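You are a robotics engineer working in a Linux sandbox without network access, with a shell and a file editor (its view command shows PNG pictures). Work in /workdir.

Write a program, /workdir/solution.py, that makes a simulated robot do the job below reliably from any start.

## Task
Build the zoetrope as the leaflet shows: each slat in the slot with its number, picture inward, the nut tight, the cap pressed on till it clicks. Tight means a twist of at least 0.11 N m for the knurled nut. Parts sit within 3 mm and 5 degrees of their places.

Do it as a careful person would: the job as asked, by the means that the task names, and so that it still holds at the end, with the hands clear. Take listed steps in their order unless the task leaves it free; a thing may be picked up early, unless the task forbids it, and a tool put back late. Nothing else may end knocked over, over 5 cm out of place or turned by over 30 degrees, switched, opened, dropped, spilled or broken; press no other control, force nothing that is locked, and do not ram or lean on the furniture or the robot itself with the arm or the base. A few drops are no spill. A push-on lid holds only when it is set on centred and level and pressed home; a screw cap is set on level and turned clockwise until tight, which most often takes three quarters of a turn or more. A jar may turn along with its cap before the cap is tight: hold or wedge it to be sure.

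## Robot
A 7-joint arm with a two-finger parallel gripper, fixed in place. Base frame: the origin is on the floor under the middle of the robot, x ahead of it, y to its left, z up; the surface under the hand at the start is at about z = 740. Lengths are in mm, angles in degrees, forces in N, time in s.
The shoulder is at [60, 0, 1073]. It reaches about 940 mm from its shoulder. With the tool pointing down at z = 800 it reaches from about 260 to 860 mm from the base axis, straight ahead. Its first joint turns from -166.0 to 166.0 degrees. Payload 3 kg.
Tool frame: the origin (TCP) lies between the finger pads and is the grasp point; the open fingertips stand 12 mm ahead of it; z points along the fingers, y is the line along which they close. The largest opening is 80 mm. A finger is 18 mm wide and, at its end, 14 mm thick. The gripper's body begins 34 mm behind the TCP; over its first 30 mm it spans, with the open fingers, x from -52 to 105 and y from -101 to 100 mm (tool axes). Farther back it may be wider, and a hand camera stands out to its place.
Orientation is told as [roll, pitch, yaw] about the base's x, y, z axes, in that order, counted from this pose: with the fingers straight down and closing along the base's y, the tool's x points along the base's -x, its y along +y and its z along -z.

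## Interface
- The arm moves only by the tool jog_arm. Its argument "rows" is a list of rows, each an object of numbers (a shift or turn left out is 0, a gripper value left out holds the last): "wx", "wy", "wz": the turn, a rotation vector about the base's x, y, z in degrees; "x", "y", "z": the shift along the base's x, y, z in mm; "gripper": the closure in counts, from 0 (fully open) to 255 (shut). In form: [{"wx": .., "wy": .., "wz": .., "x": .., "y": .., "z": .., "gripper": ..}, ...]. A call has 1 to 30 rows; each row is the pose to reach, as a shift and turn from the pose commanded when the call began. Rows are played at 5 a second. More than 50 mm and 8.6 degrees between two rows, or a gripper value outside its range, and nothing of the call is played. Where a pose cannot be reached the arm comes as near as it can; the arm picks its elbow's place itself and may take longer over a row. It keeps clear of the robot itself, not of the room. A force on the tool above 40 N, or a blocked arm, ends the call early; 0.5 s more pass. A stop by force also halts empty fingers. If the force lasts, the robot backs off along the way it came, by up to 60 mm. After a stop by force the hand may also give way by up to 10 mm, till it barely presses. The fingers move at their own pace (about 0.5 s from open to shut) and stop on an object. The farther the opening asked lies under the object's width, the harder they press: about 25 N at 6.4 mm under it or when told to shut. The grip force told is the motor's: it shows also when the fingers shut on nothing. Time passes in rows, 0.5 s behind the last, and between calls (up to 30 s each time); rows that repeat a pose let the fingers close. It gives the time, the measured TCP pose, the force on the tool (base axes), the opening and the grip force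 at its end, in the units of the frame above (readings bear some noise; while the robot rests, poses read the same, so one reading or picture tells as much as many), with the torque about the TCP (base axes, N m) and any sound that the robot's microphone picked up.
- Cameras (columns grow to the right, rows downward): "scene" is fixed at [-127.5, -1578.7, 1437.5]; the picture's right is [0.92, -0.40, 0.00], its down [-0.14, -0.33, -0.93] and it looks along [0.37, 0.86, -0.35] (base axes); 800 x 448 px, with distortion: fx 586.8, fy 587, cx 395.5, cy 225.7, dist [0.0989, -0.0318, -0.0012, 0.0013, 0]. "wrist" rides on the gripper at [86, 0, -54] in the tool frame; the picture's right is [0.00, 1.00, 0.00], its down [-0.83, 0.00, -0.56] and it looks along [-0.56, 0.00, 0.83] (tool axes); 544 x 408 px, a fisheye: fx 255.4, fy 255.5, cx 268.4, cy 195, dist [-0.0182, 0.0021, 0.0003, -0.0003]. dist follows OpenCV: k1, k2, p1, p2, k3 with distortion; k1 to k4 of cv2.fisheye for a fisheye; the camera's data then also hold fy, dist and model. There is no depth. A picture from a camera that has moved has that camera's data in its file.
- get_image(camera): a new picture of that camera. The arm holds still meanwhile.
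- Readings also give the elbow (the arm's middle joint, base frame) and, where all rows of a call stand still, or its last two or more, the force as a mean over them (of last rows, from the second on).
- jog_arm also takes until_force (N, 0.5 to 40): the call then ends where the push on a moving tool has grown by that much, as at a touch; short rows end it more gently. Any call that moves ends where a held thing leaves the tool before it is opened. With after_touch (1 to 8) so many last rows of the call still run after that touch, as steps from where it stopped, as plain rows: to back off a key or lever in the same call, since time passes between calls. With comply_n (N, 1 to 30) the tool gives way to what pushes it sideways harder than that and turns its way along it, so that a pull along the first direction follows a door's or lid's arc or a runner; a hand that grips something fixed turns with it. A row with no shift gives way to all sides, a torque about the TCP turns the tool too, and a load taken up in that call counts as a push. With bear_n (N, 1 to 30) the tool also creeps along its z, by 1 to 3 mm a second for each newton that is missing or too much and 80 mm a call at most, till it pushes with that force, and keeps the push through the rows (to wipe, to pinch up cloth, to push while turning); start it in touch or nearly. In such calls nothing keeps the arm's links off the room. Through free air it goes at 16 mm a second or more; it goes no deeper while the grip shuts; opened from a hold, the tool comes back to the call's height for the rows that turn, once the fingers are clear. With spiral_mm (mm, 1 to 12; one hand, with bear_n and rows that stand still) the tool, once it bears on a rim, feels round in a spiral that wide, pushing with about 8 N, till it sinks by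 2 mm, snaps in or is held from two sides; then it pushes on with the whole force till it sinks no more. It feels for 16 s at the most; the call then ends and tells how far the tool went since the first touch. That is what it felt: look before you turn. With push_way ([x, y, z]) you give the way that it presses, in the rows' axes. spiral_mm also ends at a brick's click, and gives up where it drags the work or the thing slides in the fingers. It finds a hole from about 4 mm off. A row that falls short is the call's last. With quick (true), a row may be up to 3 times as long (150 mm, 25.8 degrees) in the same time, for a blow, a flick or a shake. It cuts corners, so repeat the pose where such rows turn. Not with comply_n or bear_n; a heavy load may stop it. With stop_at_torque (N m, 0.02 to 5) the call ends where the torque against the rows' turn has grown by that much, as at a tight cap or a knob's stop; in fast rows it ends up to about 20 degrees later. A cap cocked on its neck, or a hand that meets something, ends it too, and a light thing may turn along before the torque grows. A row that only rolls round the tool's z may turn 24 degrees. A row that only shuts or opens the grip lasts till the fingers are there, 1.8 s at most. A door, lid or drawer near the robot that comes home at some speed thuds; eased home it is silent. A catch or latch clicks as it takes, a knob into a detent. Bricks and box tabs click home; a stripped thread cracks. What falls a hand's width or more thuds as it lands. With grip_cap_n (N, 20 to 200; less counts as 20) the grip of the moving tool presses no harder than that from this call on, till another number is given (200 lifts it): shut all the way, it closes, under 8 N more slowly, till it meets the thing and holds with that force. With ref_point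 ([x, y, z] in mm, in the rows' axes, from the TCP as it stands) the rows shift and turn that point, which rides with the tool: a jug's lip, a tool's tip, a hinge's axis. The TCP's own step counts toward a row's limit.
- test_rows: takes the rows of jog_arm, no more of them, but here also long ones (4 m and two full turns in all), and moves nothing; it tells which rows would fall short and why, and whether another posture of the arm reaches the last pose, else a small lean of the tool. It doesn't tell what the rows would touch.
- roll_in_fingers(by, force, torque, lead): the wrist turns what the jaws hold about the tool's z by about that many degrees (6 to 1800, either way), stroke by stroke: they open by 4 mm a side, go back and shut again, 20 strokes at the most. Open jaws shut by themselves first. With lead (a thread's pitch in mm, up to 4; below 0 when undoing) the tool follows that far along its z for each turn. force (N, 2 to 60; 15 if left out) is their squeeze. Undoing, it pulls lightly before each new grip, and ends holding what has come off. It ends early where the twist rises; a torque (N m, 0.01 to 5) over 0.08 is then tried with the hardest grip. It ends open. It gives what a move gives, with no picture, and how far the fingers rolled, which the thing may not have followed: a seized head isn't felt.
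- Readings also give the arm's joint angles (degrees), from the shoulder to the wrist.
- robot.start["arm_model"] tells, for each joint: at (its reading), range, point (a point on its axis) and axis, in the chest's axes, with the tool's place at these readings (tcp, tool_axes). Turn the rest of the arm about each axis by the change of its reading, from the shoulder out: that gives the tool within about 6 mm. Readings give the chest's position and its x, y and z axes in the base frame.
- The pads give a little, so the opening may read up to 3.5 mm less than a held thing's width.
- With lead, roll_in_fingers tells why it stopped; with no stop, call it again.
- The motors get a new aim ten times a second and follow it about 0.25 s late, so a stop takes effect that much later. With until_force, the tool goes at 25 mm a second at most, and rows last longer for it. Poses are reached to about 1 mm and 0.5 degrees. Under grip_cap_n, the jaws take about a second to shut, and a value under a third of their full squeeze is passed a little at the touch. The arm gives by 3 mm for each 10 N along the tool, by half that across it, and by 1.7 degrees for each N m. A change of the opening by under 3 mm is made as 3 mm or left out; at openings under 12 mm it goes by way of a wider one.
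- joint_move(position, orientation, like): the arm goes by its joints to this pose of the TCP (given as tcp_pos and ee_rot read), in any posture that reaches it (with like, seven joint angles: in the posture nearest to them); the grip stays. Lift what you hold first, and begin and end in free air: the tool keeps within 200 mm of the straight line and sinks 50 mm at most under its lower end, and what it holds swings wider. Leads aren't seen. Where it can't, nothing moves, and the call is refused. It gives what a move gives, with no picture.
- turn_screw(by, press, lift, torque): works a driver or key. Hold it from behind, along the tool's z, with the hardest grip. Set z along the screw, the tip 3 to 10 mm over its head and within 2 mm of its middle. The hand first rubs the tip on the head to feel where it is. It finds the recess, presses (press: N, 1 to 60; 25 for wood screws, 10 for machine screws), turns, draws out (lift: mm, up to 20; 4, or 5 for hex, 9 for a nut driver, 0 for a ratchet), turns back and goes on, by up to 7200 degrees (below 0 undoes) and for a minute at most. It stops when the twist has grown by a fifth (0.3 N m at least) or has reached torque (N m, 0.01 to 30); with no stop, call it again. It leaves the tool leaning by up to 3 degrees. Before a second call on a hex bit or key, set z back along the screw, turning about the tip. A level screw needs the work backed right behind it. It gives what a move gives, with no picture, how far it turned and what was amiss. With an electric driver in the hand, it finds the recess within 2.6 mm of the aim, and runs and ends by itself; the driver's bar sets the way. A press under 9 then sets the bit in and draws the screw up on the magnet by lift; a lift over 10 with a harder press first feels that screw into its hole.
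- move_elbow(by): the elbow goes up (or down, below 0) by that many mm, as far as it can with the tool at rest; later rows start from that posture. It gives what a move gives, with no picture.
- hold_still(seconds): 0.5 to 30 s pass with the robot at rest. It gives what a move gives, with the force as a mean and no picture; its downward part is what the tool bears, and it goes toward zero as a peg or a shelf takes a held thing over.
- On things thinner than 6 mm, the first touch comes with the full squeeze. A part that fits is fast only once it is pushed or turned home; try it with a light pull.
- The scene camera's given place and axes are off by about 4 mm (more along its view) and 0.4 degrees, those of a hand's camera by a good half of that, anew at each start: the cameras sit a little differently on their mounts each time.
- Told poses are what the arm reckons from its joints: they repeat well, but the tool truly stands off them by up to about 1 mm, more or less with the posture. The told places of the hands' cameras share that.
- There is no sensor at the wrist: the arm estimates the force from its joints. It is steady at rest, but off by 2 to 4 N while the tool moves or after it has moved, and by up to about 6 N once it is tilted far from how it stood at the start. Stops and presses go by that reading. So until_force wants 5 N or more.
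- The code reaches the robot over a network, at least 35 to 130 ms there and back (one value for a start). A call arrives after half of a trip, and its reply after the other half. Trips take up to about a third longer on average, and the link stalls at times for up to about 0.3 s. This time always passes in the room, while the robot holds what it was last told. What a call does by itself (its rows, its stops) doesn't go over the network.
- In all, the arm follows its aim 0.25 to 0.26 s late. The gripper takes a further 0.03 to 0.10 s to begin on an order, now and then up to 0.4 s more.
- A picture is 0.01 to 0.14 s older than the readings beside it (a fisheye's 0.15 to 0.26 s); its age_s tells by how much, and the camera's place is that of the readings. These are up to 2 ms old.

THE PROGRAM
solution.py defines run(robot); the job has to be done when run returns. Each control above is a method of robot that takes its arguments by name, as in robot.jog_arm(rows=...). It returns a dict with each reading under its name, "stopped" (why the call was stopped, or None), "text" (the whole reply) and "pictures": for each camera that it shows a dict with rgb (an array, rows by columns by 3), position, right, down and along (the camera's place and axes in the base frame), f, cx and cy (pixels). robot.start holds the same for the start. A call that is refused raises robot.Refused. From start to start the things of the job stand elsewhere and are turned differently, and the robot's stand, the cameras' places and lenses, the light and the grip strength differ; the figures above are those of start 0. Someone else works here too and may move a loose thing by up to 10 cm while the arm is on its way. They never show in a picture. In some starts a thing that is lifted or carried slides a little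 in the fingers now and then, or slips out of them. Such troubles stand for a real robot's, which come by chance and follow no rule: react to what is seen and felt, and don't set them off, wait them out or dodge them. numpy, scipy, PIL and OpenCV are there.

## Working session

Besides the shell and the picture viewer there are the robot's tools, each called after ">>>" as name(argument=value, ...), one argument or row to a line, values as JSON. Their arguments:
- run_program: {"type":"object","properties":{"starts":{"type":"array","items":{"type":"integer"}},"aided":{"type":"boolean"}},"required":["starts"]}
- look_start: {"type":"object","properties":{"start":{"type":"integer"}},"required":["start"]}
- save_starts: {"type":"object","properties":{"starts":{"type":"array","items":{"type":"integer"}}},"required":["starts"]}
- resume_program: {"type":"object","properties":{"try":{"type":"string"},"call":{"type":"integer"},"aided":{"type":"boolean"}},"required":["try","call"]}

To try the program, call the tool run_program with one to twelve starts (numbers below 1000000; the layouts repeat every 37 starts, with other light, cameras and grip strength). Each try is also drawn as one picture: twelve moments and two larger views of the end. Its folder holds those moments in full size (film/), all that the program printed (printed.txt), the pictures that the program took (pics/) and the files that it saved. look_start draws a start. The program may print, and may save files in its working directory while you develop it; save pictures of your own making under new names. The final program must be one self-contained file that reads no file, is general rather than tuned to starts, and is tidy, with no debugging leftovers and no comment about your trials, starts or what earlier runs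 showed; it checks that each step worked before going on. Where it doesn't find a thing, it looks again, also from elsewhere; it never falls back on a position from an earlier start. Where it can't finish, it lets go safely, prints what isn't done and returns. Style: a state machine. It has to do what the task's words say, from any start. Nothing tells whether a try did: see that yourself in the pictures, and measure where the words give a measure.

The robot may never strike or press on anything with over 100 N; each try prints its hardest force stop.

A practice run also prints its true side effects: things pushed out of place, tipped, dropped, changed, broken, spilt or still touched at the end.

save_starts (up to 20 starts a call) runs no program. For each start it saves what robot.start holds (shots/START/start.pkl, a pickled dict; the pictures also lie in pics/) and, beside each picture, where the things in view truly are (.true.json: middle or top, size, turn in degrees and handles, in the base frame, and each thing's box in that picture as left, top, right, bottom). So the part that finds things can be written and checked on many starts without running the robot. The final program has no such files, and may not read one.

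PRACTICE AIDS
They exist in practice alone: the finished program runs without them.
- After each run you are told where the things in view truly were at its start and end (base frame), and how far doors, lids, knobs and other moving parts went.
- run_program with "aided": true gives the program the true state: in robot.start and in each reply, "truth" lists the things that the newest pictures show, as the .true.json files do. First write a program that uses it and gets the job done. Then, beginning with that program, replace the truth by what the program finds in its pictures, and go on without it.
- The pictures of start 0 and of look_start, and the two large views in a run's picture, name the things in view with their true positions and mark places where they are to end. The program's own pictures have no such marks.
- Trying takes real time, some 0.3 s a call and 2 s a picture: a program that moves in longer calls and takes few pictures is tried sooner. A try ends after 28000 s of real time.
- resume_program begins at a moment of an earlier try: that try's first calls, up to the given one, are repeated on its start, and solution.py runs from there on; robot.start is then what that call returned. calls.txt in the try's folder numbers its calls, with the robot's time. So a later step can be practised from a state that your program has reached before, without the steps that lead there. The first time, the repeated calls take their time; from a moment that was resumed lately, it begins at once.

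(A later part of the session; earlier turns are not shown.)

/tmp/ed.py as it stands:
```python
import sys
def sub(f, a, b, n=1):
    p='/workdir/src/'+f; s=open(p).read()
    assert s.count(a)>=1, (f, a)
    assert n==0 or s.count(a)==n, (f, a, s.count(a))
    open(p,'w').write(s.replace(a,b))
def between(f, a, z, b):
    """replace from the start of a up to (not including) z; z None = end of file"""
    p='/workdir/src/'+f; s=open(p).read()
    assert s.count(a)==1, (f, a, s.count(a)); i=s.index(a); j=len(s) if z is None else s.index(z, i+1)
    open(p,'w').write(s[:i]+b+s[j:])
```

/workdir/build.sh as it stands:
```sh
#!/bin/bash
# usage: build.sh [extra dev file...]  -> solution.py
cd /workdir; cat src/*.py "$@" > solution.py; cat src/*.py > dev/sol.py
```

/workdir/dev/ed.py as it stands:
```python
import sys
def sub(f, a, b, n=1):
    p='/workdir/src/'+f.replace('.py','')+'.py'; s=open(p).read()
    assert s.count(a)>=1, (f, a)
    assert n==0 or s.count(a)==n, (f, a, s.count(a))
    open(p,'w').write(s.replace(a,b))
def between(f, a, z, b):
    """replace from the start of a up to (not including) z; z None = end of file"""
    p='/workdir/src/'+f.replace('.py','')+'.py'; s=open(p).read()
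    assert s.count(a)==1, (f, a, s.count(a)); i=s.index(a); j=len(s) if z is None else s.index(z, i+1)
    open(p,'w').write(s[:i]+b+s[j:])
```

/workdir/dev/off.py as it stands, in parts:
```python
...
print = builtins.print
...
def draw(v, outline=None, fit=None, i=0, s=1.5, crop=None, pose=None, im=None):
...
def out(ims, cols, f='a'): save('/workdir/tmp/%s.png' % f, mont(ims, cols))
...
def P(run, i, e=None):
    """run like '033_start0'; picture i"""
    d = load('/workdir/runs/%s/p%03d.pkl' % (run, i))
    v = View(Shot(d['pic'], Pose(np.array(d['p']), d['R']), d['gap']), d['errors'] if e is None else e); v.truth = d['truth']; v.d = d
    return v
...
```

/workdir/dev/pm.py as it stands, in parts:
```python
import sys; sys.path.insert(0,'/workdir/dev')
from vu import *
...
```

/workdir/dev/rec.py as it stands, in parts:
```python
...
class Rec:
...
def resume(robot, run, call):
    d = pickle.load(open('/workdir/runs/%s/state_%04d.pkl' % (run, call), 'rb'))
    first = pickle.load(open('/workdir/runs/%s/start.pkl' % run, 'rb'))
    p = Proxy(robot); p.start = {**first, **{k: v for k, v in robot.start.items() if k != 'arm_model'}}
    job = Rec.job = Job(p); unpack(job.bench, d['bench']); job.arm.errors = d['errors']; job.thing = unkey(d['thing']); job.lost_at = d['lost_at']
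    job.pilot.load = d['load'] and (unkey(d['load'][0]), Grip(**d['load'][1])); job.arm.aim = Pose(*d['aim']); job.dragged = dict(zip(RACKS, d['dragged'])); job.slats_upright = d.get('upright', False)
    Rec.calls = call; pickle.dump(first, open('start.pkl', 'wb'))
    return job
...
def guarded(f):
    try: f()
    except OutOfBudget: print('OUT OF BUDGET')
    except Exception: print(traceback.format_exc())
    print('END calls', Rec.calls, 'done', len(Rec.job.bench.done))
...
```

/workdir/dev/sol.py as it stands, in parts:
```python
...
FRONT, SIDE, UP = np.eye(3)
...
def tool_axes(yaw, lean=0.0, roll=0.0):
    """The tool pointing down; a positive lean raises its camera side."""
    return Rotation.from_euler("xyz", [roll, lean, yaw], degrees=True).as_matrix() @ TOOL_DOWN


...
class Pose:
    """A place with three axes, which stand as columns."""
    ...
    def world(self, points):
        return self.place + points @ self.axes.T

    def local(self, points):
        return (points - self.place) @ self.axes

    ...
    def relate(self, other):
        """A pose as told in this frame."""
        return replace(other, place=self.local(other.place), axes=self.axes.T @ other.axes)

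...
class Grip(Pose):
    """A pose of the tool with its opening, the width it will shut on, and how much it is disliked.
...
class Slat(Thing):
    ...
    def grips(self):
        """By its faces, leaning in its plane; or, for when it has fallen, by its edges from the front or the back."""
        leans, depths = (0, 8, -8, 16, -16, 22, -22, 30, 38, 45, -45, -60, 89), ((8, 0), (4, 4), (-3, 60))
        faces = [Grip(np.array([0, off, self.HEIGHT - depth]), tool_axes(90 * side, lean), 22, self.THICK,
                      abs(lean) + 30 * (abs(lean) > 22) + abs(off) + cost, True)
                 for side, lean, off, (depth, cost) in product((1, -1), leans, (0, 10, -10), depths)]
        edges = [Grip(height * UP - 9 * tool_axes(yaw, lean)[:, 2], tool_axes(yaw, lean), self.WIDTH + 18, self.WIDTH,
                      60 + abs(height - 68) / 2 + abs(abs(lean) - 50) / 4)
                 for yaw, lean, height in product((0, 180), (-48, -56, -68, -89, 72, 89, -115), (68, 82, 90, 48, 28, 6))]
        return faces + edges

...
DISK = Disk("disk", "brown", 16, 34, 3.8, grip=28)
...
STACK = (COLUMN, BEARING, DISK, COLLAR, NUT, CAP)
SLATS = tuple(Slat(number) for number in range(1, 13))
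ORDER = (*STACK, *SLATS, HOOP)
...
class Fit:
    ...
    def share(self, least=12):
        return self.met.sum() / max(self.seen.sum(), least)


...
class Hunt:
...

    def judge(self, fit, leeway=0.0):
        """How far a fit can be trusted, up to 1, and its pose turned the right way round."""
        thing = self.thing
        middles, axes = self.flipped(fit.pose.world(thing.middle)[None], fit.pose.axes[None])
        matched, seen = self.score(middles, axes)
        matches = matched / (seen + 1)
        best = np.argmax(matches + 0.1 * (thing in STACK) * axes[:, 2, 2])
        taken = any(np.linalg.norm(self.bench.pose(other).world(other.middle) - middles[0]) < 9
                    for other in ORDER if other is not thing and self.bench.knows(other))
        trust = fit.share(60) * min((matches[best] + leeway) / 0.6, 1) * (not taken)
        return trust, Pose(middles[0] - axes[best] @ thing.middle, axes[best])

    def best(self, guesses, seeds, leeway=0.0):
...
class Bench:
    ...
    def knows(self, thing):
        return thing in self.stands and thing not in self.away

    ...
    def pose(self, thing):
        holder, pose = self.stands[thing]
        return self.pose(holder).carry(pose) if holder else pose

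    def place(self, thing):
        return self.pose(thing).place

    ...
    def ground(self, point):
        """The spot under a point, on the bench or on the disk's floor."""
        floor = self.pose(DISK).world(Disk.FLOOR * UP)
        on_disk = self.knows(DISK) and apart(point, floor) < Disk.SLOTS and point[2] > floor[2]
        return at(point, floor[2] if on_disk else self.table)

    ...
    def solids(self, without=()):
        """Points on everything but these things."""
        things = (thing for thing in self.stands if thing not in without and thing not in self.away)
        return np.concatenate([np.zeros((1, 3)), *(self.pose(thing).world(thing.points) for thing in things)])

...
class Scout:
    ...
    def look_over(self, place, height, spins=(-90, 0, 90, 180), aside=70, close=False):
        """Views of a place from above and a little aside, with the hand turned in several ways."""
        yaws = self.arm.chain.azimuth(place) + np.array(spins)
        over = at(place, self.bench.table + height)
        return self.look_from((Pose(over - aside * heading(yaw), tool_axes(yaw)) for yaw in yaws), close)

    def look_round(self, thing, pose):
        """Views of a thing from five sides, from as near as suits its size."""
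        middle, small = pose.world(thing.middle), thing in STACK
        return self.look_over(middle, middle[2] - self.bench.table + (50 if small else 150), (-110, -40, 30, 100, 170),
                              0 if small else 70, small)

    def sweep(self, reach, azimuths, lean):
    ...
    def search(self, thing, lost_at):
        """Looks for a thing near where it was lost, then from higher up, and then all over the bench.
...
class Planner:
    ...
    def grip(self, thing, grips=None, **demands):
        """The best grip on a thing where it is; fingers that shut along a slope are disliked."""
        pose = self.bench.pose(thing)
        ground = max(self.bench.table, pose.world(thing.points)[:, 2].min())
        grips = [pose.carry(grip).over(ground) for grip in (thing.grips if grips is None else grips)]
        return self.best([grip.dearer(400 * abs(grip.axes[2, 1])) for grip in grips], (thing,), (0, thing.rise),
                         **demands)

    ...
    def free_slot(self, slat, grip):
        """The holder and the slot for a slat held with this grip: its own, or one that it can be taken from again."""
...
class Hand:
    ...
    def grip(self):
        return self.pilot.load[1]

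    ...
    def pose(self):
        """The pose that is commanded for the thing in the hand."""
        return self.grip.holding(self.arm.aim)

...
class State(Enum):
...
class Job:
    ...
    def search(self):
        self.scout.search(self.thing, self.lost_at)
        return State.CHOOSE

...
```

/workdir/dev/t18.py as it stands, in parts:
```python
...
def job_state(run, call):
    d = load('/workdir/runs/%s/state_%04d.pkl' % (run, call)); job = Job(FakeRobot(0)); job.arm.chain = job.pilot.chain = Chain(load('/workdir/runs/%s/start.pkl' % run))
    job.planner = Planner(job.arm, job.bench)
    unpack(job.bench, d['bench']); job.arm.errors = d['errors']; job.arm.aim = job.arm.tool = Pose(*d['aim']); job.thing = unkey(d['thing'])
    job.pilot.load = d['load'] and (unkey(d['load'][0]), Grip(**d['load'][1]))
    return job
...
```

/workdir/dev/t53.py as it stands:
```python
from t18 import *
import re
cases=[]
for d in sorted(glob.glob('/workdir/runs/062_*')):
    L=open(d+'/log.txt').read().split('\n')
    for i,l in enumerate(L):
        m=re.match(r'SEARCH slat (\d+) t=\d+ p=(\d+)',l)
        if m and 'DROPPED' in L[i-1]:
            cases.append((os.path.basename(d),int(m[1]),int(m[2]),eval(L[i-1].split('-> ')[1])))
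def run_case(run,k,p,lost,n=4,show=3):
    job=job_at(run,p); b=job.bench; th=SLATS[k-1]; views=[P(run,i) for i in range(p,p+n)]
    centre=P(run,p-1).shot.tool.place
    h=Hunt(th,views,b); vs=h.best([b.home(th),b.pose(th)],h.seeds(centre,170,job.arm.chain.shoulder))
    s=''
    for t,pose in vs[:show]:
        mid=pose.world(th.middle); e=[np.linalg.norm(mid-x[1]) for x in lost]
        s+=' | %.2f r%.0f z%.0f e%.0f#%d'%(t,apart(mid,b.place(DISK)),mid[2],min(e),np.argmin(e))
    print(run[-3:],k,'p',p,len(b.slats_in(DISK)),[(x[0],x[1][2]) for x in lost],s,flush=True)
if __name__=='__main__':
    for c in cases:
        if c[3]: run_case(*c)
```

View /workdir/tmp/a.png

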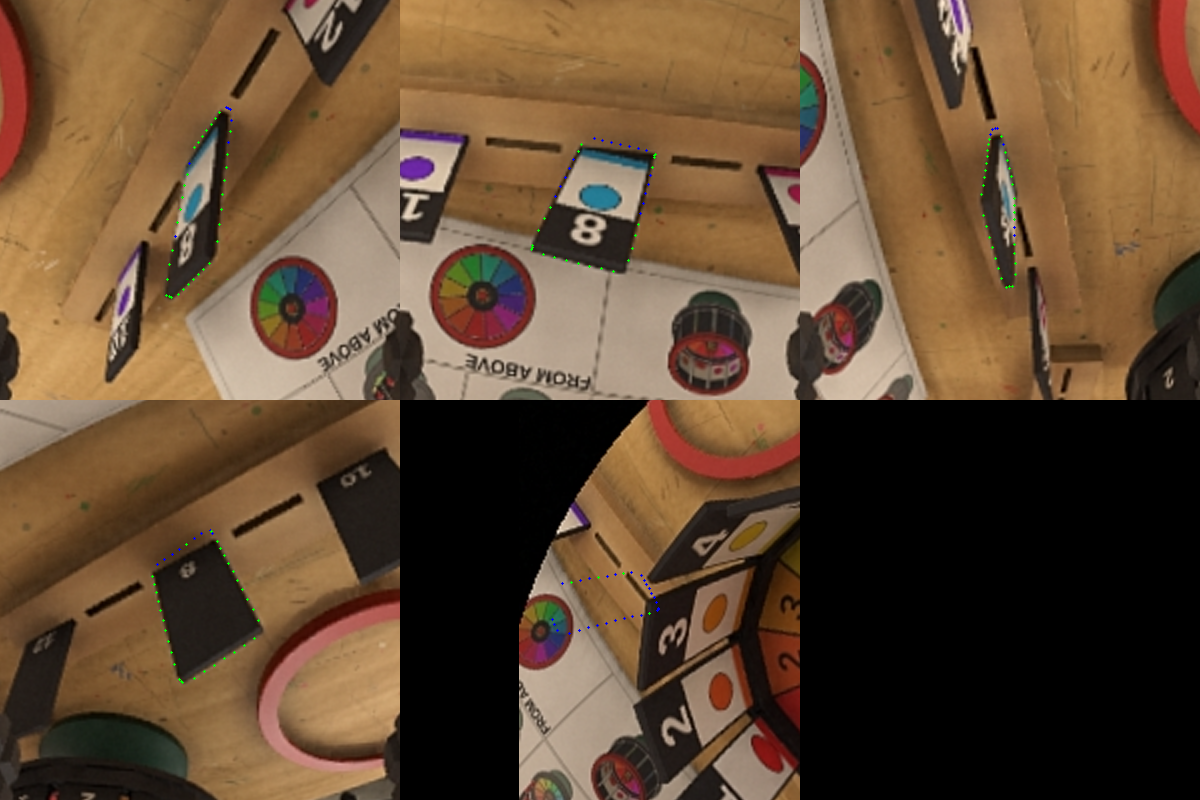

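```bash
cd /workdir/dev; cat > /tmp/e.py <<'EOF'
import sys; sys.path.insert(0,'/workdir/dev')
from ed import *
sub('65_hunt','''        taken = any(np.linalg.norm(self.bench.pose(other).world(other.middle) - middles[0]) < 9
                    for other in ORDER if other is not thing and self.bench.knows(other))
        trust = fit.share(60) * min((matches[best] + leeway) / 0.6, 1) * (not taken)
        return trust, Pose(middles[0] - axes[best] @ thing.middle, axes[best])
''','''        trust = fit.share(60) * min((matches[best] + leeway) / 0.6, 1) * self.vacancy(fit.pose)
        return trust, Pose(middles[0] - axes[best] @ thing.middle, axes[best])
''')
sub('65_hunt','''    def judge(self, fit, leeway=0.0):''','''    def vacancy(self, pose):
        """1 for a pose that is free, less for a slat's that cuts through other slats, and 0 for another thing's own."""
        bench, thing = self.bench, self.thing
        others = [other for other in ORDER if other is not thing and bench.knows(other)]
        if any(np.linalg.norm(pose.local(bench.pose(other).world(other.middle)) - thing.middle) < 9 for other in others):
            return 0.0
        slats = pose.local(bench.solids([thing, *set(bench.stands) - set(SLATS)])) - thing.middle
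        return 0.6 if thing in SLATS and (abs(slats) < [2, 17, 45]).all(1).sum() > 5 else 1.0

    def judge(self, fit, leeway=0.0):''')
sub('78_scout','''        """Views of a thing from five sides, from as near as suits its size."""
        middle, small = pose.world(thing.middle), thing in STACK
        return self.look_over(middle, middle[2] - self.bench.table + (50 if small else 150), (-110, -40, 30, 100, 170),
                              0 if small else 70, small)
''','''        """Views of a thing from five sides, from as near as suits its size, and steeply if it lies in the drum."""
        bench, middle, small = self.bench, pose.world(thing.middle), thing in STACK
        aside = 0 if small else -25 if thing in SLATS and bench.ground(middle)[2] > bench.table else 70
        return self.look_over(middle, middle[2] - bench.table + (50 if small else 150), (-110, -40, 30, 100, 170),
                              aside, small)
''')
EOF
python /tmp/e.py; cd ..; ./build.sh dev/rec.py; awk 'length>120' dev/sol.py; cd dev; (timeout 560 python t54.py > ../tmp/t54_new.txt 2>&1 &) ; timeout 500 python t53.py | cut -c1-200; sleep 120; paste ../tmp/t54_old.txt <(sed 's/.*good/good/' ../tmp/t54_new.txt) | grep slat; cat y8.py; ls ../runs/062_start19{3,6,8}/state_0{412,421,539}.pkl 2>/dev/null; grep -n -B1 -A1 DROPPED ../runs/062_start19{3,6,8}/log.txt | cut -c1-210
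```

```text
                 for yaw, lean, height in product((0, 180), (-48, -56, -68, -89, 72, 89, -115), (68, 82, 90, 48, 28, 6))]
        if any(np.linalg.norm(pose.local(bench.pose(other).world(other.middle)) - thing.middle) < 9 for other in others):
185 8 p 84 7 [('r=39', 816.0)]  | 0.37 r44 z826 e34#0 | 0.37 r55 z828 e32#0 | 0.35 r44 z826 e20#0
185 10 p 136 8 [('r=39', 816.0), ('r=64', 854.0)]  | 0.35 r34 z844 e29#0 | 0.35 r37 z845 e30#0 | 0.33 r34 z844 e29#0
193 5 p 55 4 [('r=48', 823.0)]  | 0.69 r48 z822 e1#0 | 0.68 r48 z822 e1#0 | 0.68 r48 z822 e1#0
193 7 p 96 5 [('r=97', 742.0), ('r=178', 742.0)]  | 0.86 r178 z741 e1#1 | 0.86 r178 z741 e1#1 | 0.22 r81 z836 e200#0
193 10 p 170 8 [('r=96', 742.0), ('r=120', 742.0)]  | 0.68 r120 z741 e1#1 | 0.19 r53 z830 e119#1 | 0.15 r39 z834 e131#0
194 2 p 59 1 [('r=39', 816.0)]  | 0.67 r40 z815 e1#0 | 0.67 r40 z815 e1#0 | 0.29 r46 z828 e14#0
194 6 p 79 4 [('r=40', 816.0), ('r=118', 754.0)]  | 0.59 r117 z753 e2#1 | 0.49 r54 z816 e31#0 | 0.20 r62 z808 e91#1
194 10 p 104 7 [('r=40', 816.0), ('r=118', 754.0), ('r=82', 861.0)]  | 0.36 r51 z838 e26#0 | 0.31 r47 z837 e22#0 | 0.28 r82 z864 e3#2
196 4 p 56 3 [('r=54', 823.0)]  | 0.74 r54 z822 e2#0 | 0.73 r54 z822 e2#0 | 0.36 r57 z825 e11#0
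196 9 p 195 8 [('r=51', 834.0)]  | 0.30 r58 z816 e20#0 | 0.29 r56 z815 e20#0 | 0.28 r54 z817 e18#0
196 12 p 245 10 [('r=51', 834.0), ('r=53', 823.0)]  | 0.48 r33 z845 e22#0 | 0.41 r32 z841 e22#0 | 0.33 r28 z847 e29#0
197 2 p 46 1 [('r=147', 742.0)]  | 0.60 r147 z741 e2#0 | 0.26 r69 z813 e221#0 | 0.20 r32 z820 e194#0
197 8 p 116 7 [('r=41', 816.0)]  | 0.65 r41 z816 e0#0 | 0.36 r47 z830 e15#0 | 0.31 r52 z821 e36#0
197 10 p 130 8 [('r=41', 816.0), ('r=41', 820.0)]  | 0.30 r51 z828 e73#1 | 0.30 r44 z829 e25#1 | 0.25 r51 z820 e42#1
198 3 p 49 2 [('r=120', 742.0)]  | 0.53 r120 z741 e1#0 | 0.53 r120 z741 e1#0 | 0.22 r70 z811 e201#0
198 9 p 75 7 [('r=120', 742.0), ('r=46', 822.0)]  | 0.35 r48 z826 e5#1 | 0.32 r49 z816 e7#1 | 0.30 r48 z819 e4#1
198 12 p 92 9 [('r=120', 742.0), ('r=52', 823.0), ('r=54', 823.0)]  | 0.41 r56 z822 e2#2 | 0.32 r65 z824 e38#2 | 0.30 r28 z858 e53#1
052_start116 slat 11 83 good 0.81 bad 0.15 t4 	good 0.81 bad 0.14 t5 
052_start116 slat 11 95 good 0.92 bad 0.27 t6 	good 0.92 bad 0.23 t6 
052_start117 slat 8 66 good 0.72 bad 0.27 t4 	good 0.72 bad 0.18 t6 
052_start123 slat 5 54 good 0.74 bad 0.29 t4 	good 0.38 bad 0.22 t6 
052_start123 slat 8 73 good 0.65 bad 0.19 t4 	good 0.65 bad 0.08 t6 
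053_start126 slat 4 53 good 0.64 bad 0.28 t4 	good 0.64 bad 0.22 t6 
053_start127 slat 6 58 good 0.71 bad 0.28 t3 	good 0.71 bad 0.25 t4 
053_start130 slat 5 79 good 0.14 bad 0.32 t4 <<<	good 0.14 bad 0.19 t6 <<<
053_start133 slat 1 52 good 0.59 bad 0.56 t4 	good 0.59 bad 0.25 t5 
054_start138 slat 3 49 good 0.63 bad 0.42 t4 	good 0.63 bad 0.36 t5 
054_start138 slat 4 61 good 0.69 bad 0.36 t5 	good 0.69 bad 0.32 t6 
054_start139 slat 4 51 good 0.62 bad 0.28 t4 	good 0.59 bad 0.15 t4 
054_start139 slat 7 68 good 0.60 bad 0.09 t5 	good 0.66 bad 0.09 t5 
054_start139 slat 8 80 good 0.61 bad 0.20 t5 	good 0.64 bad 0.09 t5 
054_start140 slat 2 46 good 0.62 bad 0.55 t4 	good 0.61 bad 0.55 t5 
054_start145 slat 10 69 good 0.68 bad 0.00 t1 	good 0.68 bad -0.00 t3 
054_start147 slat 8 68 good 0.64 bad 0.29 t5 	good 0.64 bad 0.20 t5 
054_start147 slat 8 76 good 0.72 bad 0.26 t5 	good 0.72 bad 0.23 t5 
054_start147 slat 8 84 good 0.70 bad 0.35 t5 	good 0.70 bad 0.35 t4 
061_start192 slat 2 45 good 0.64 bad 0.21 t5 	good 0.39 bad 0.25 t4 
061_start195 slat 6 57 good 0.69 bad 0.25 t4 	good 0.69 bad 0.22 t6 
061_start199 slat 12 76 good 0.65 bad 0.27 t4 	good 0.64 bad 0.22 t6 


def run(robot):
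    table = {100: ('044_start100', 183), 103: ('044_start103', 213), 104: ('044_start104', 183), 111: ('044_start111', 217)}
    here = os.path.basename(os.getcwd())
    name, call = table[int(re.search(r'start(\d+)', here)[1])]
    job = resume(robot, name, call)
    Rec.budget = 450; _choose = job.choose
    job.choose = lambda: State.DONE if CAP in job.bench.done else _choose()
    guarded(lambda: job.run(State.SEARCH))
import re
../runs/062_start193/state_0412.pkl
../runs/062_start193/state_0539.pkl
../runs/062_start196/state_0421.pkl
../runs/062_start198/state_0539.pkl
../runs/062_start193/log.txt-32-   HAND slat 5 p 54 off [-101.7   35.   111.2] tilt 0 gap 0.0
../runs/062_start193/log.txt:33:  TROUBLE DROPPED slat 5 at r=27 -> [('r=48', [346.0, 380.0, 823.0], 95)]
../runs/062_start193/log.txt-34-RECOVER slat 5 t=657 p=55 c=380
../runs/062_start193/log.txt:35:  TROUBLE DROPPED slat 5 at r=27 -> [('r=48', [346.0, 380.0, 823.0], 95)]
../runs/062_start193/log.txt-36-SEARCH slat 5 t=660 p=55 c=382
--
../runs/062_start193/log.txt-88-   HAND slat 7 p 95 off [-32.2 -12.7 112. ] tilt 4 gap 0.0
../runs/062_start193/log.txt:89:  TROUBLE DROPPED slat 7 at r=67 -> [('r=97', [347.0, 326.0, 742.0], 90), ('r=178', [249.0, 293.0, 742.0], 90)]
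../runs/062_start193/log.txt-90-RECOVER slat 7 t=1034 p=96 c=573
../runs/062_start193/log.txt:91:  TROUBLE DROPPED slat 7 at r=67 -> [('r=97', [347.0, 326.0, 742.0], 90), ('r=178', [249.0, 293.0, 742.0], 90)]
../runs/062_start193/log.txt-92-SEARCH slat 7 t=1037 p=96 c=575
--
../runs/062_start193/log.txt-175-   HAND slat 10 p 169 off [ 59.6   5.1 111. ] tilt 1 gap 0.0
../runs/062_start193/log.txt:176:  TROUBLE DROPPED slat 10 at r=71 -> [('r=96', [347.0, 326.0, 742.0], 90), ('r=120', [325.0, 528.0, 742.0], 90)]
../runs/062_start193/log.txt-177-RECOVER slat 10 t=1662 p=170 c=969
../runs/062_start193/log.txt:178:  TROUBLE DROPPED slat 10 at r=71 -> [('r=96', [347.0, 326.0, 742.0], 90), ('r=120', [325.0, 528.0, 742.0], 90)]
../runs/062_start193/log.txt-179-SEARCH slat 10 t=1665 p=170 c=971
--
../runs/062_start196/log.txt-39-   HAND slat 4 p 55 off [ 48.6  67.5 111.8] tilt 0 gap 0.0
../runs/062_start196/log.txt:40:  TROUBLE DROPPED slat 4 at r=77 -> [('r=54', [449.0, 312.0, 823.0], 90)]
../runs/062_start196/log.txt-41-RECOVER slat 4 t=722 p=56 c=389
../runs/062_start196/log.txt:42:  TROUBLE DROPPED slat 4 at r=77 -> [('r=54', [449.0, 312.0, 823.0], 90)]
../runs/062_start196/log.txt-43-SEARCH slat 4 t=726 p=56 c=391
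--
../runs/062_start196/log.txt-148-   HAND slat 9 p 194 off [-17.7   9.5 113.1] tilt 5 gap 0.0
../runs/062_start196/log.txt:149:  TROUBLE DROPPED slat 9 at r=83 -> [('r=51', [467.0, 183.0, 834.0], 90)]
../runs/062_start196/log.txt-150-RECOVER slat 9 t=1843 p=195 c=1065
../runs/062_start196/log.txt:151:  TROUBLE DROPPED slat 9 at r=83 -> [('r=51', [467.0, 183.0, 834.0], 90)]
../runs/062_start196/log.txt-152-SEARCH slat 9 t=1846 p=195 c=1067
--
../runs/062_start196/log.txt-175-   HAND slat 12 p 244 off [-37.6 -36.2 110.5] tilt 0 gap 0.0
../runs/062_start196/log.txt:176:  TROUBLE DROPPED slat 12 at r=39 -> [('r=51', [468.0, 183.0, 834.0], 90), ('r=53', [553.0, 222.0, 823.0], 84)]
../runs/062_start196/log.txt-177-RECOVER slat 12 t=2196 p=245 c=1278
../runs/062_start196/log.txt:178:  TROUBLE DROPPED slat 12 at r=39 -> [('r=51', [468.0, 183.0, 834.0], 90), ('r=53', [553.0, 222.0, 823.0], 84)]
../runs/062_start196/log.txt-179-SEARCH slat 12 t=2200 p=245 c=1280
--
../runs/062_start198/log.txt-30-   HAND slat 3 p 48 off [117.8  95.6 111.5] tilt 0 gap 0.0
../runs/062_start198/log.txt:31:  TROUBLE DROPPED slat 3 at r=66 -> [('r=120', [574.0, 322.0, 742.0], 90)]
../runs/062_start198/log.txt-32-RECOVER slat 3 t=586 p=49 c=320
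../runs/062_start198/log.txt:33:  TROUBLE DROPPED slat 3 at r=66 -> [('r=120', [574.0, 322.0, 742.0], 90)]
../runs/062_start198/log.txt-34-SEARCH slat 3 t=589 p=49 c=322
--
../runs/062_start198/log.txt-58-   HAND slat 9 p 74 off [ 49.4  17.  111.7] tilt 0 gap 0.0
../runs/062_start198/log.txt:59:  TROUBLE DROPPED slat 9 at r=38 -> [('r=120', [574.0, 322.0, 742.0], 90), ('r=46', [409.0, 300.0, 822.0], 85)]
../runs/062_start198/log.txt-60-RECOVER slat 9 t=840 p=75 c=507
../runs/062_start198/log.txt:61:  TROUBLE DROPPED slat 9 at r=38 -> [('r=120', [574.0, 322.0, 742.0], 90), ('r=46', [409.0, 300.0, 822.0], 85)]
../runs/062_start198/log.txt-62-SEARCH slat 9 t=844 p=75 c=509
--
../runs/062_start198/log.txt-80-   HAND slat 12 p 91 off [-42.  -30.  111.5] tilt 4 gap 0.0
../runs/062_start198/log.txt:81:  TROUBLE DROPPED slat 12 at r=49 -> [('r=120', [574.0, 322.0, 742.0], 90), ('r=52', [404.0, 298.0, 823.0], 85), ('r=54', [494.0, 270.0, 823.0], 84)]
../runs/062_start198/log.txt-82-RECOVER slat 12 t=998 p=92 c=614
../runs/062_start198/log.txt:83:  TROUBLE DROPPED slat 12 at r=49 -> [('r=120', [574.0, 322.0, 742.0], 90), ('r=52', [404.0, 298.0, 823.0], 85), ('r=54', [494.0, 270.0, 823.0], 84)]
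../runs/062_start198/log.txt-84-SEARCH slat 12 t=1002 p=92 c=616
```

```bash
cd /workdir/dev; cat > /tmp/e.py <<'EOF'
import sys; sys.path.insert(0,'/workdir/dev')
from ed import *
between('65_hunt','    def vacancy(','    def judge(','''    def vacancy(self, pose):
        """0 for a pose that is another thing's, little for that of a slat lying right through others, else 1."""
        bench, thing = self.bench, self.thing
        middles = [bench.pose(other).world(other.middle) for other in ORDER if other is not thing and bench.knows(other)]
        if any(np.linalg.norm(middle - pose.world(thing.middle)) < 9 for middle in middles):
            return 0.0
        slats = pose.local(bench.solids([thing, *set(bench.stands) - set(SLATS)])) - thing.middle
        cuts = thing in SLATS and abs(pose.tilt - 90) < 45 and (abs(slats) < [2, 17, 45]).all(1).sum() > 5
        return 0.6 if cuts else 1.0

''')
sub('65_hunt','''        middles = [bench.pose(other).world(other.middle) for other in ORDER if other is not thing and bench.knows(other)]
        if any(np.linalg.norm(middle - pose.world(thing.middle)) < 9 for middle in middles):
''','''        others, middle = (other for other in ORDER if other is not thing and bench.knows(other)), pose.world(thing.middle)
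        if any(np.linalg.norm(bench.pose(other).world(other.middle) - middle) < 9 for other in others):
''')
sub('65_hunt','''        bench, thing = self.bench, self.thing
        others, middle = (other for other in ORDER if other is not thing and bench.knows(other)), pose.world(thing.middle)
''','''        bench, thing, middle = self.bench, self.thing, pose.world(self.thing.middle)
        others = (other for other in ORDER if other is not thing and bench.knows(other))
''')
sub('15_kit','''        edges = [Grip(height * UP - 9 * tool_axes(yaw, lean)[:, 2], tool_axes(yaw, lean), self.WIDTH + 18, self.WIDTH,
                      60 + abs(height - 68) / 2 + abs(abs(lean) - 50) / 4)
                 for yaw, lean, height in product((0, 180), (-48, -56, -68, -89, 72, 89, -115), (68, 82, 90, 48, 28, 6))]
''','''        slants, heights = (-48, -56, -68, -89, 72, 89, -115), (68, 82, 90, 48, 28, 6)
        edges = [Grip(height * UP - 9 * tool_axes(yaw, lean)[:, 2], tool_axes(yaw, lean), self.WIDTH + 18, self.WIDTH,
                      60 + abs(height - 68) / 2 + abs(abs(lean) - 50) / 4)
                 for yaw, lean, height in product((0, 180), slants, heights)]
''')
EOF
python /tmp/e.py; cat > y13.py <<'EOF'


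def run(robot):
    """Dev: goes on from a drop over the drum, until two more slats are seated."""
    table = {193: ('062_start193', 382), 196: ('062_start196', 391), 198: ('062_start198', 509)}
    here = os.path.basename(os.getcwd())
    name, call = table[int(re.search(r'start(\d+)', here)[1])]
    job = resume(robot, name, call)
    Rec.budget = 600; _choose = job.choose; goal = job.thing; before = set(job.bench.done) | {goal}
    for s in SLATS[:goal.number - 1]:
        if s not in job.bench.done: job.bench.postponed.add(s); job.bench.away.add(s)
    job.choose = lambda: State.DONE if before <= set(job.bench.done) else _choose()
    guarded(lambda: job.run(State.SEARCH))
import re
EOF
cd ..; ./build.sh dev/rec.py dev/y13.py; awk 'length>120' dev/sol.py
```

```text
(no output)
```

>>> resume_program(
  try="062_start193",
  call=382,
  aided=true,
)

```text
start 193: the program ran to its end; ended at 1710 s after 600 calls; force stops 3, the hardest at 51 N; side effects: none; picture: runs/063_start193/film.png
truly, at the start (base frame, mm): iron foot middle [376.0, 419.0, 809.0], turned 114.0 degrees; wooden column middle [246.0, 739.0, 758.0], turned 68.0 degrees; slotted drum disk middle [84.0, 493.0, 757.0], turned -45.0 degrees; nylon collar middle [666.0, 27.0, 744.0], turned 88.0 degrees; picture slat middle [580.0, 329.0, 794.0], turned -39.0 degrees; picture slat middle [134.0, 735.0, 794.0], turned -51.0 degrees; picture slat middle [661.0, 264.0, 794.0], turned -39.0 degrees; picture slat middle [200.0, 653.0, 794.0], turned -51.0 degrees; picture slat middle [265.0, 572.0, 794.0], turned -51.0 degrees; picture slat middle [742.0, 199.0, 794.0], turned -39.0 degrees; picture slat middle [102.0, 775.0, 794.0], turned -51.0 degrees; picture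 slat middle [621.0, 297.0, 794.0], turned -39.0 degrees; picture slat middle [232.0, 613.0, 794.0], turned -51.0 degrees; picture slat middle [702.0, 231.0, 794.0], turned -39.0 degrees; picture slat middle [167.0, 694.0, 794.0], turned -51.0 degrees; picture slat middle [539.0, 362.0, 794.0], turned -39.0 degrees
truly, at the end (base frame, mm): iron foot middle [376.0, 419.0, 809.0], turned 113.0 degrees; slotted drum disk middle [376.0, 420.0, 825.0], turned -40.0 degrees; picture slat middle [431.0, 485.0, 861.0], turned -40.0 degrees; picture slat middle [462.0, 451.0, 861.0], turned -70.0 degrees; picture slat middle [466.0, 404.0, 861.0], turned -100.0 degrees; picture slat middle [442.0, 365.0, 861.0], turned -130.0 degrees; picture slat middle [325.0, 225.0, 742.0], turned 139.0 degrees; picture slat middle [742.0, 199.0, 794.0], turned -39.0 degrees; picture slat middle [102.0, 775.0, 794.0], turned -52.0 degrees; picture slat middle [620.0, 296.0, 794.0], turned -39.0 degrees; picture slat middle [230.0, 611.0, 794.0], turned -52.0 degrees; picture slat middle [701.0, 231.0, 794.0], turned -39.0 degrees; picture slat middle [166.0, 693.0, 794.0], turned -52.0 degrees; picture slat middle [539.0, 361.0, 794.0], turned -39.0 degrees; rim hoop middle [457.0, 180.0, 747.0], turned -47.0 degrees; slat holder middle [641.0, 280.0, 749.0], turned -39.0 degrees
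```

```bash
cd /workdir; cut -c1-190 runs/063_start193/log.txt | head -120
```

```text
  TROUBLE it takes too many steps
SEARCH slat 5 t=660 p=0 c=382
   hunt p4 0.69 0.68 0.56 0.42 -0.05 -0.07 -0.48 [345. 380. 822.] tilt 96 true tilt 95 err [-1.  0. -1.]
   hunt p9 0.81 0.81 0.80 0.80 [346. 380. 822.] tilt 96 true tilt 95 err [-0.  0. -1.]
   confirm 0.81 [346. 380. 822.] tilt 96 true tilt 95 err [-0.  0. -1.]
   FOUND slat 5 None [346. 380. 822.] tilt 96 true tilt 95 err [-0.  0. -1.]
   slow SEARCH 12
FETCH slat 5 t=709 p=9 c=412
  TROUBLE the disk is not where it was
SEARCH disk t=718 p=10 c=416
FETCH slat 5 t=737 p=14 c=428
  TROUBLE the slat 5 is not where it was
SEARCH slat 5 t=737 p=14 c=428
   hunt p18 0.72 0.51 0.34 0.33 0.29 0.07 -0.17 [345. 380. 822.] tilt 96 true tilt 95 err [-1.  0. -1.]
   hunt p23 0.80 0.77 0.76 0.76 [346. 380. 822.] tilt 96 true tilt 95 err [-0. -0. -1.]
   confirm 0.80 [346. 380. 822.] tilt 96 true tilt 95 err [-0. -0. -1.]
   FOUND slat 5 None [346. 380. 822.] tilt 96 true tilt 95 err [-0. -0. -1.]
   slow SEARCH 12
FETCH slat 5 t=788 p=23 c=456
  TROUBLE the disk is not where it was
SEARCH disk t=798 p=24 c=460
FETCH slat 5 t=818 p=28 c=472
  TROUBLE the slat 5 is not where it was
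SEARCH slat 5 t=818 p=28 c=472
   hunt p32 0.79 0.56 0.55 0.54 0.53 0.15 -0.25 [345. 380. 822.] tilt 95 true tilt 95 err [-1. -0. -1.]
   hunt p37 0.79 0.78 0.78 0.77 [346. 380. 822.] tilt 95 true tilt 95 err [-0.  0. -1.]
   confirm 0.79 [346. 380. 822.] tilt 95 true tilt 95 err [-0.  0. -1.]
   FOUND slat 5 None [346. 380. 822.] tilt 95 true tilt 95 err [-0.  0. -1.]
   slow SEARCH 12
FETCH slat 5 t=869 p=37 c=500
  TROUBLE the disk is not where it was
SEARCH disk t=879 p=38 c=504
FETCH slat 5 t=898 p=42 c=516
  TROUBLE the slat 5 is not where it was
SEARCH slat 5 t=898 p=42 c=516
   hunt p46 0.79 0.74 0.74 0.57 0.34 0.14 -0.16 [345. 380. 822.] tilt 96 true tilt 95 err [-1.  0. -1.]
   hunt p51 0.79 0.79 0.78 0.78 [346. 380. 822.] tilt 95 true tilt 95 err [-0.  0. -1.]
   confirm 0.79 [346. 380. 822.] tilt 95 true tilt 95 err [-0.  0. -1.]
   FOUND slat 5 None [346. 380. 822.] tilt 95 true tilt 95 err [-0.  0. -1.]
   slow SEARCH 13
FETCH slat 5 t=949 p=51 c=544
  TROUBLE the disk is not where it was
SEARCH disk t=959 p=52 c=548
FETCH slat 5 t=978 p=56 c=560
  TROUBLE the slat 5 is not where it was
SEARCH slat 5 t=978 p=56 c=560
   hunt p60 0.81 0.76 0.56 0.46 0.41 0.20 -0.21 [346. 380. 822.] tilt 96 true tilt 95 err [-0.  0. -1.]
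   hunt p65 0.85 0.82 0.82 0.81 [346. 380. 822.] tilt 96 true tilt 95 err [-0. -0. -1.]
   confirm 0.85 [346. 380. 822.] tilt 96 true tilt 95 err [-0. -0. -1.]
   FOUND slat 5 None [346. 380. 822.] tilt 96 true tilt 95 err [-0. -0. -1.]
   slow SEARCH 13
FETCH slat 5 t=1029 p=65 c=588
  TROUBLE the disk is not where it was
SEARCH disk t=1039 p=66 c=592
FETCH slat 5 t=1058 p=70 c=604
  TROUBLE the slat 5 is not where it was
SEARCH slat 5 t=1058 p=70 c=604
   hunt p74 0.73 0.56 0.52 0.51 0.41 0.08 -0.16 [345. 380. 822.] tilt 96 true tilt 95 err [-1.  0. -1.]
   hunt p79 0.81 0.79 0.79 0.78 [346. 380. 822.] tilt 96 true tilt 95 err [-0. -0. -1.]
   confirm 0.81 [346. 380. 822.] tilt 96 true tilt 95 err [-0. -0. -1.]
   FOUND slat 5 None [346. 380. 822.] tilt 96 true tilt 95 err [-0. -0. -1.]
   slow SEARCH 13
FETCH slat 5 t=1110 p=79 c=632
   grip slat 5 tilt 9 cost 186 w 41 False
SEAT_SLAT slat 5 t=1135 p=80 c=644
SET_DOWN slat 5 t=1135 p=80 c=644
   down at [140. 359. 751.] tool tilt 1 thing tilt 90
FETCH slat 5 t=1148 p=80 c=652
  TROUBLE the slat 5 is not where it was
SEARCH slat 5 t=1148 p=80 c=652
   hunt p84 1.00 1.00 1.00 0.22 0.20 0.09 -0.37 [177. 338. 741.] tilt 91 true tilt 90 err [ 0. -1. -1.]
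   hunt p89 0.96 0.96 0.96 0.96 [177. 338. 741.] tilt 90 true tilt 90 err [ 0. -1. -1.]
   confirm 0.96 [177. 338. 741.] tilt 90 true tilt 90 err [ 0. -1. -1.]
   FOUND slat 5 None [177. 338. 742.] tilt 90 true tilt 90 err [ 0. -1. -0.]
   slow SEARCH 11
FETCH slat 5 t=1194 p=89 c=682
   grip slat 5 tilt 1 cost 81 w 41 False
SEAT_SLAT slat 5 t=1216 p=90 c=694
   ! 700 jog_arm t=1227 [398.4, 324.4, 915.9] 39.7 stopped in row 3: the force on the tool passed its limit at 43 N (the readings are from after the stop); the commanded pose is now the meas
  TROUBLE a move ended early: stopped in row 3: the force on the tool passed its limit at 43 N (the readings are from after the stop); the commanded pose is now the measured one
RECOVER slat 5 t=1227 p=91 c=700
   HAND slat 5 p 91 off [-0.4  0.2 -1. ] tilt 89 gap 39.7
   held [-0.   0.2  1.7] turn 1.2 [ 39. 389. 928.] tilt 88 true tilt 89 err [-0. -0. -2.]
SEAT_SLAT slat 5 t=1237 p=92 c=708
   ! 715 jog_arm t=1245 [398.0, 323.7, 914.5] 39.7 stopped in row 3: the force on the tool passed its limit at 51 N (the readings are from after the stop); the commanded pose is now the meas
  TROUBLE a move ended early: stopped in row 3: the force on the tool passed its limit at 51 N (the readings are from after the stop); the commanded pose is now the measured one
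RECOVER slat 5 t=1245 p=93 c=715
   HAND slat 5 p 93 off [ 0.7 -0.1 -1.5] tilt 89 gap 39.7
   held [-0.1 -0.1 -0.3] turn 0.3 [105. 462. 931.] tilt 88 true tilt 89 err [-1.  0. -1.]
SEAT_SLAT slat 5 t=1256 p=94 c=723
   sink -2.6 of 5.5 [393.7 332.6 822.1] [0.0, -1.2, 0.1]
   sink -2.1 of 5.5 [394.6 328.2 822.1] [0.0, -2.7, 1.2]
   sink -2.2 of 5.5 [393.5 333.7 822.1] [0.8, -1.6, 0.5]
   sink -2.3 of 5.5 [393.9 331.6 822.1] [1.8, -0.1, 1.1]
   sink -2.4 of 5.5 [393.2 334.8 822.1] [0.2, -1.4, -0.3]
   sink -2.2 of 5.5 [394.1 330.5 822.1] [-0.5, -2.7, 1.0]
   sink -2.3 of 5.5 [393.  335.9 822.1] [-0.7, -1.3, 0.6]
   sink -2.2 of 5.5 [394.3 329.4 822.1] [0.7, -2.0, 0.3]
   sink -2.1 of 5.5 [392.2 332.4 822.1] [-0.5, -1.6, 2.0]
   sink -2.4 of 5.5 [395.1 332.9 822.1] [-0.6, -2.5, 0.8]
  TROUBLE the slat 5 does not go in
RECOVER slat 5 t=1318 p=96 c=762
   HAND slat 5 p 96 off [ 0.5 -0.5 -1. ] tilt 89 gap 39.7
   held [-0.2 -0.  -1.2] turn 0.8 [ 32. 528. 931.] tilt 89 true tilt 89 err [ 0. -1. -0.]
SEAT_SLAT slat 5 t=1331 p=97 c=770
   sink -5.7 of 5.5 [310.4 360.7 822.1] [-3.2, 0.2, 1.1]
   sink -5.5 of 5.5 [307.  357.7 822.1] [-1.2, 0.3, 1.3]
   sink -5.7 of 5.5 [311.2 361.4 822.1] [-2.7, -0.6, -0.2]
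   sink -5.6 of 5.5 [309.5 360.  822.1] [-2.7, -0.9, 0.4]
   sink -5.7 of 5.5 [312.  362.2 822.1] [-1.9, -1.3, -0.1]
   sink -5.6 of 5.5 [308.7 359.3 822.1] [-1.7, -0.1, 2.8]
   sink -5.5 of 5.5 [312.8 362.9 822.1] [-2.2, -0.3, 1.0]
   sink -5.5 of 5.5 [307.9 358.5 822.1] [-2.3, 0.8, -0.4]
   sink -5.5 of 5.5 [309.4 361.8 822.1] [-2.1, -0.2, 0.6]
   sink -5.7 of 5.5 [311.4 359.6 822.1] [-1.2, 0.1, 1.3]
  TROUBLE the slat 5 does not go in
RECOVER slat 5 t=1393 p=99 c=808
SET_DOWN slat 5 t=1396 p=99 c=810
   down at [176. 359. 753.] tool tilt 1 thing tilt 90
FETCH slat 5 t=1412 p=99 c=818
```

```bash
cd /workdir; cut -c1-190 runs/063_start193/log.txt | tail -n +121 | grep -v sink | head -50; cd dev; cat > t58.py <<'EOF'
from t18 import *
job=job_state('063_start193',682); th=job.thing; b=job.bench; pl=job.planner; pose=b.pose(th)
print(pose.world(th.middle), pose.axes, b.place(DISK), b.pose(DISK).facing)
for g in filter(from_above, th.grips):
    if g.true: continue
    r=pl.grip(th,[g])
    print(g.place, 'lean %.0f'%(180-g.tilt), g.axes[0,2].round(2), r and round(r.cost), r and pl.free_slot(th,pose.relate(r)) and 'slot')
out([draw(P('063_start193',i),s=1) for i in (89,90,91,92,94,95)],3)
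EOF
timeout 300 python t58.py
```

```text
  TROUBLE the slat 5 is not where it was
SEARCH slat 5 t=1412 p=99 c=818
   hunt p103 0.98 0.97 0.97 0.24 0.17 0.14 -0.32 [174. 356. 741.] tilt 91 true tilt 90 err [ 0. -0. -1.]
   hunt p108 0.94 0.94 0.94 0.94 [174. 356. 742.] tilt 90 true tilt 90 err [ 0. -0. -0.]
   confirm 0.94 [174. 356. 742.] tilt 90 true tilt 90 err [ 0. -0. -0.]
   FOUND slat 5 None [174. 356. 742.] tilt 90 true tilt 90 err [ 0. -0. -0.]
   slow SEARCH 12
FETCH slat 5 t=1465 p=108 c=848
   grip slat 5 tilt 1 cost 78 w 41 False
SEAT_SLAT slat 5 t=1488 p=109 c=860
  TROUBLE the slat 5 is not where it was
SEARCH slat 5 t=1537 p=115 c=889
   hunt p119 0.64 0.64 0.28 0.14 0.10 -0.22 -0.22 [339. 227. 742.] tilt 91 true tilt 90 err [-0. -0. -0.]
   hunt p124 0.79 0.78 0.78 0.78 [340. 227. 741.] tilt 89 true tilt 90 err [ 1. -0. -1.]
   confirm 0.79 [340. 227. 741.] tilt 89 true tilt 90 err [ 1. -0. -1.]
   FOUND slat 5 None [340. 227. 742.] tilt 90 true tilt 90 err [ 1. -0. -0.]
   slow SEARCH 11
FETCH slat 5 t=1587 p=124 c=918
MAKE_ROOM slat 5 t=1587 p=124 c=918
DRAG slat 5 t=1587 p=124 c=918
   slow DRAG 6
FETCH slat 5 t=1612 p=124 c=925
  TROUBLE the slat 5 is not where it was
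SEARCH slat 5 t=1612 p=124 c=925
   hunt p128 0.75 0.74 0.18 0.17 0.15 -0.02 -0.07 [329. 227. 741.] tilt 89 true tilt 90 err [-0. -1. -1.]
   hunt p133 0.76 0.76 0.76 0.75 [329. 227. 741.] tilt 89 true tilt 90 err [-0. -1. -1.]
   confirm 0.76 [329. 227. 741.] tilt 89 true tilt 90 err [-0. -1. -1.]
   FOUND slat 5 None [329. 227. 742.] tilt 90 true tilt 90 err [-0. -1. -0.]
   slow SEARCH 12
FETCH slat 5 t=1664 p=133 c=955
   grip slat 5 tilt 18 cost 82 w 41 False
SEAT_SLAT slat 5 t=1686 p=134 c=967
   ! 968 jog_arm t=1688 [316.1, 193.7, 867.6] 0.0 stopped in row 4: the held thing left the tool; the commanded pose is now the measured one [] -0.2 
  TROUBLE a move ended early: stopped in row 4: the held thing left the tool; the commanded pose is now the measured one
RECOVER slat 5 t=1688 p=134 c=968
  TROUBLE a move ended early: stopped in row 4: the held thing left the tool; the commanded pose is now the measured one
SEARCH slat 5 t=1693 p=134 c=971
OUT OF BUDGET
END calls 983 done 10
[177.09 338.35 741.92] [[ 0.    0.48  0.88]
 [-0.    0.88 -0.48]
 [-1.    0.    0.  ]] [375.05 418.14 807.42] 43.20757246534692
[-6.69  0.   74.02] lean 48 0.74 None None
[-6.69  0.   88.02] lean 48 0.74 None None
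[-6.69  0.   96.02] lean 48 0.74 None None
[-6.69  0.   54.02] lean 48 0.74 None None
[-6.69  0.   34.02] lean 48 0.74 None None
[-6.69  0.   12.02] lean 48 0.74 None None
[-7.46  0.   73.03] lean 56 0.83 None None
[-7.46  0.   87.03] lean 56 0.83 None None
[-7.46  0.   95.03] lean 56 0.83 None None
[-7.46  0.   53.03] lean 56 0.83 None None
[-7.46  0.   33.03] lean 56 0.83 None None
[-7.46  0.   11.03] lean 56 0.83 133 None
[ 6.69 -0.   74.02] lean 48 -0.74 None None
[ 6.69 -0.   88.02] lean 48 -0.74 None None
[ 6.69 -0.   96.02] lean 48 -0.74 None None
[ 6.69 -0.   54.02] lean 48 -0.74 None None
[ 6.69 -0.   34.02] lean 48 -0.74 None None
[ 6.69 -0.   12.02] lean 48 -0.74 None None
[ 7.46 -0.   73.03] lean 56 -0.83 None None
[ 7.46 -0.   87.03] lean 56 -0.83 None None
[ 7.46 -0.   95.03] lean 56 -0.83 None None
[ 7.46 -0.   53.03] lean 56 -0.83 None None
[ 7.46 -0.   33.03] lean 56 -0.83 None None
[ 7.46 -0.   11.03] lean 56 -0.83 None None
```

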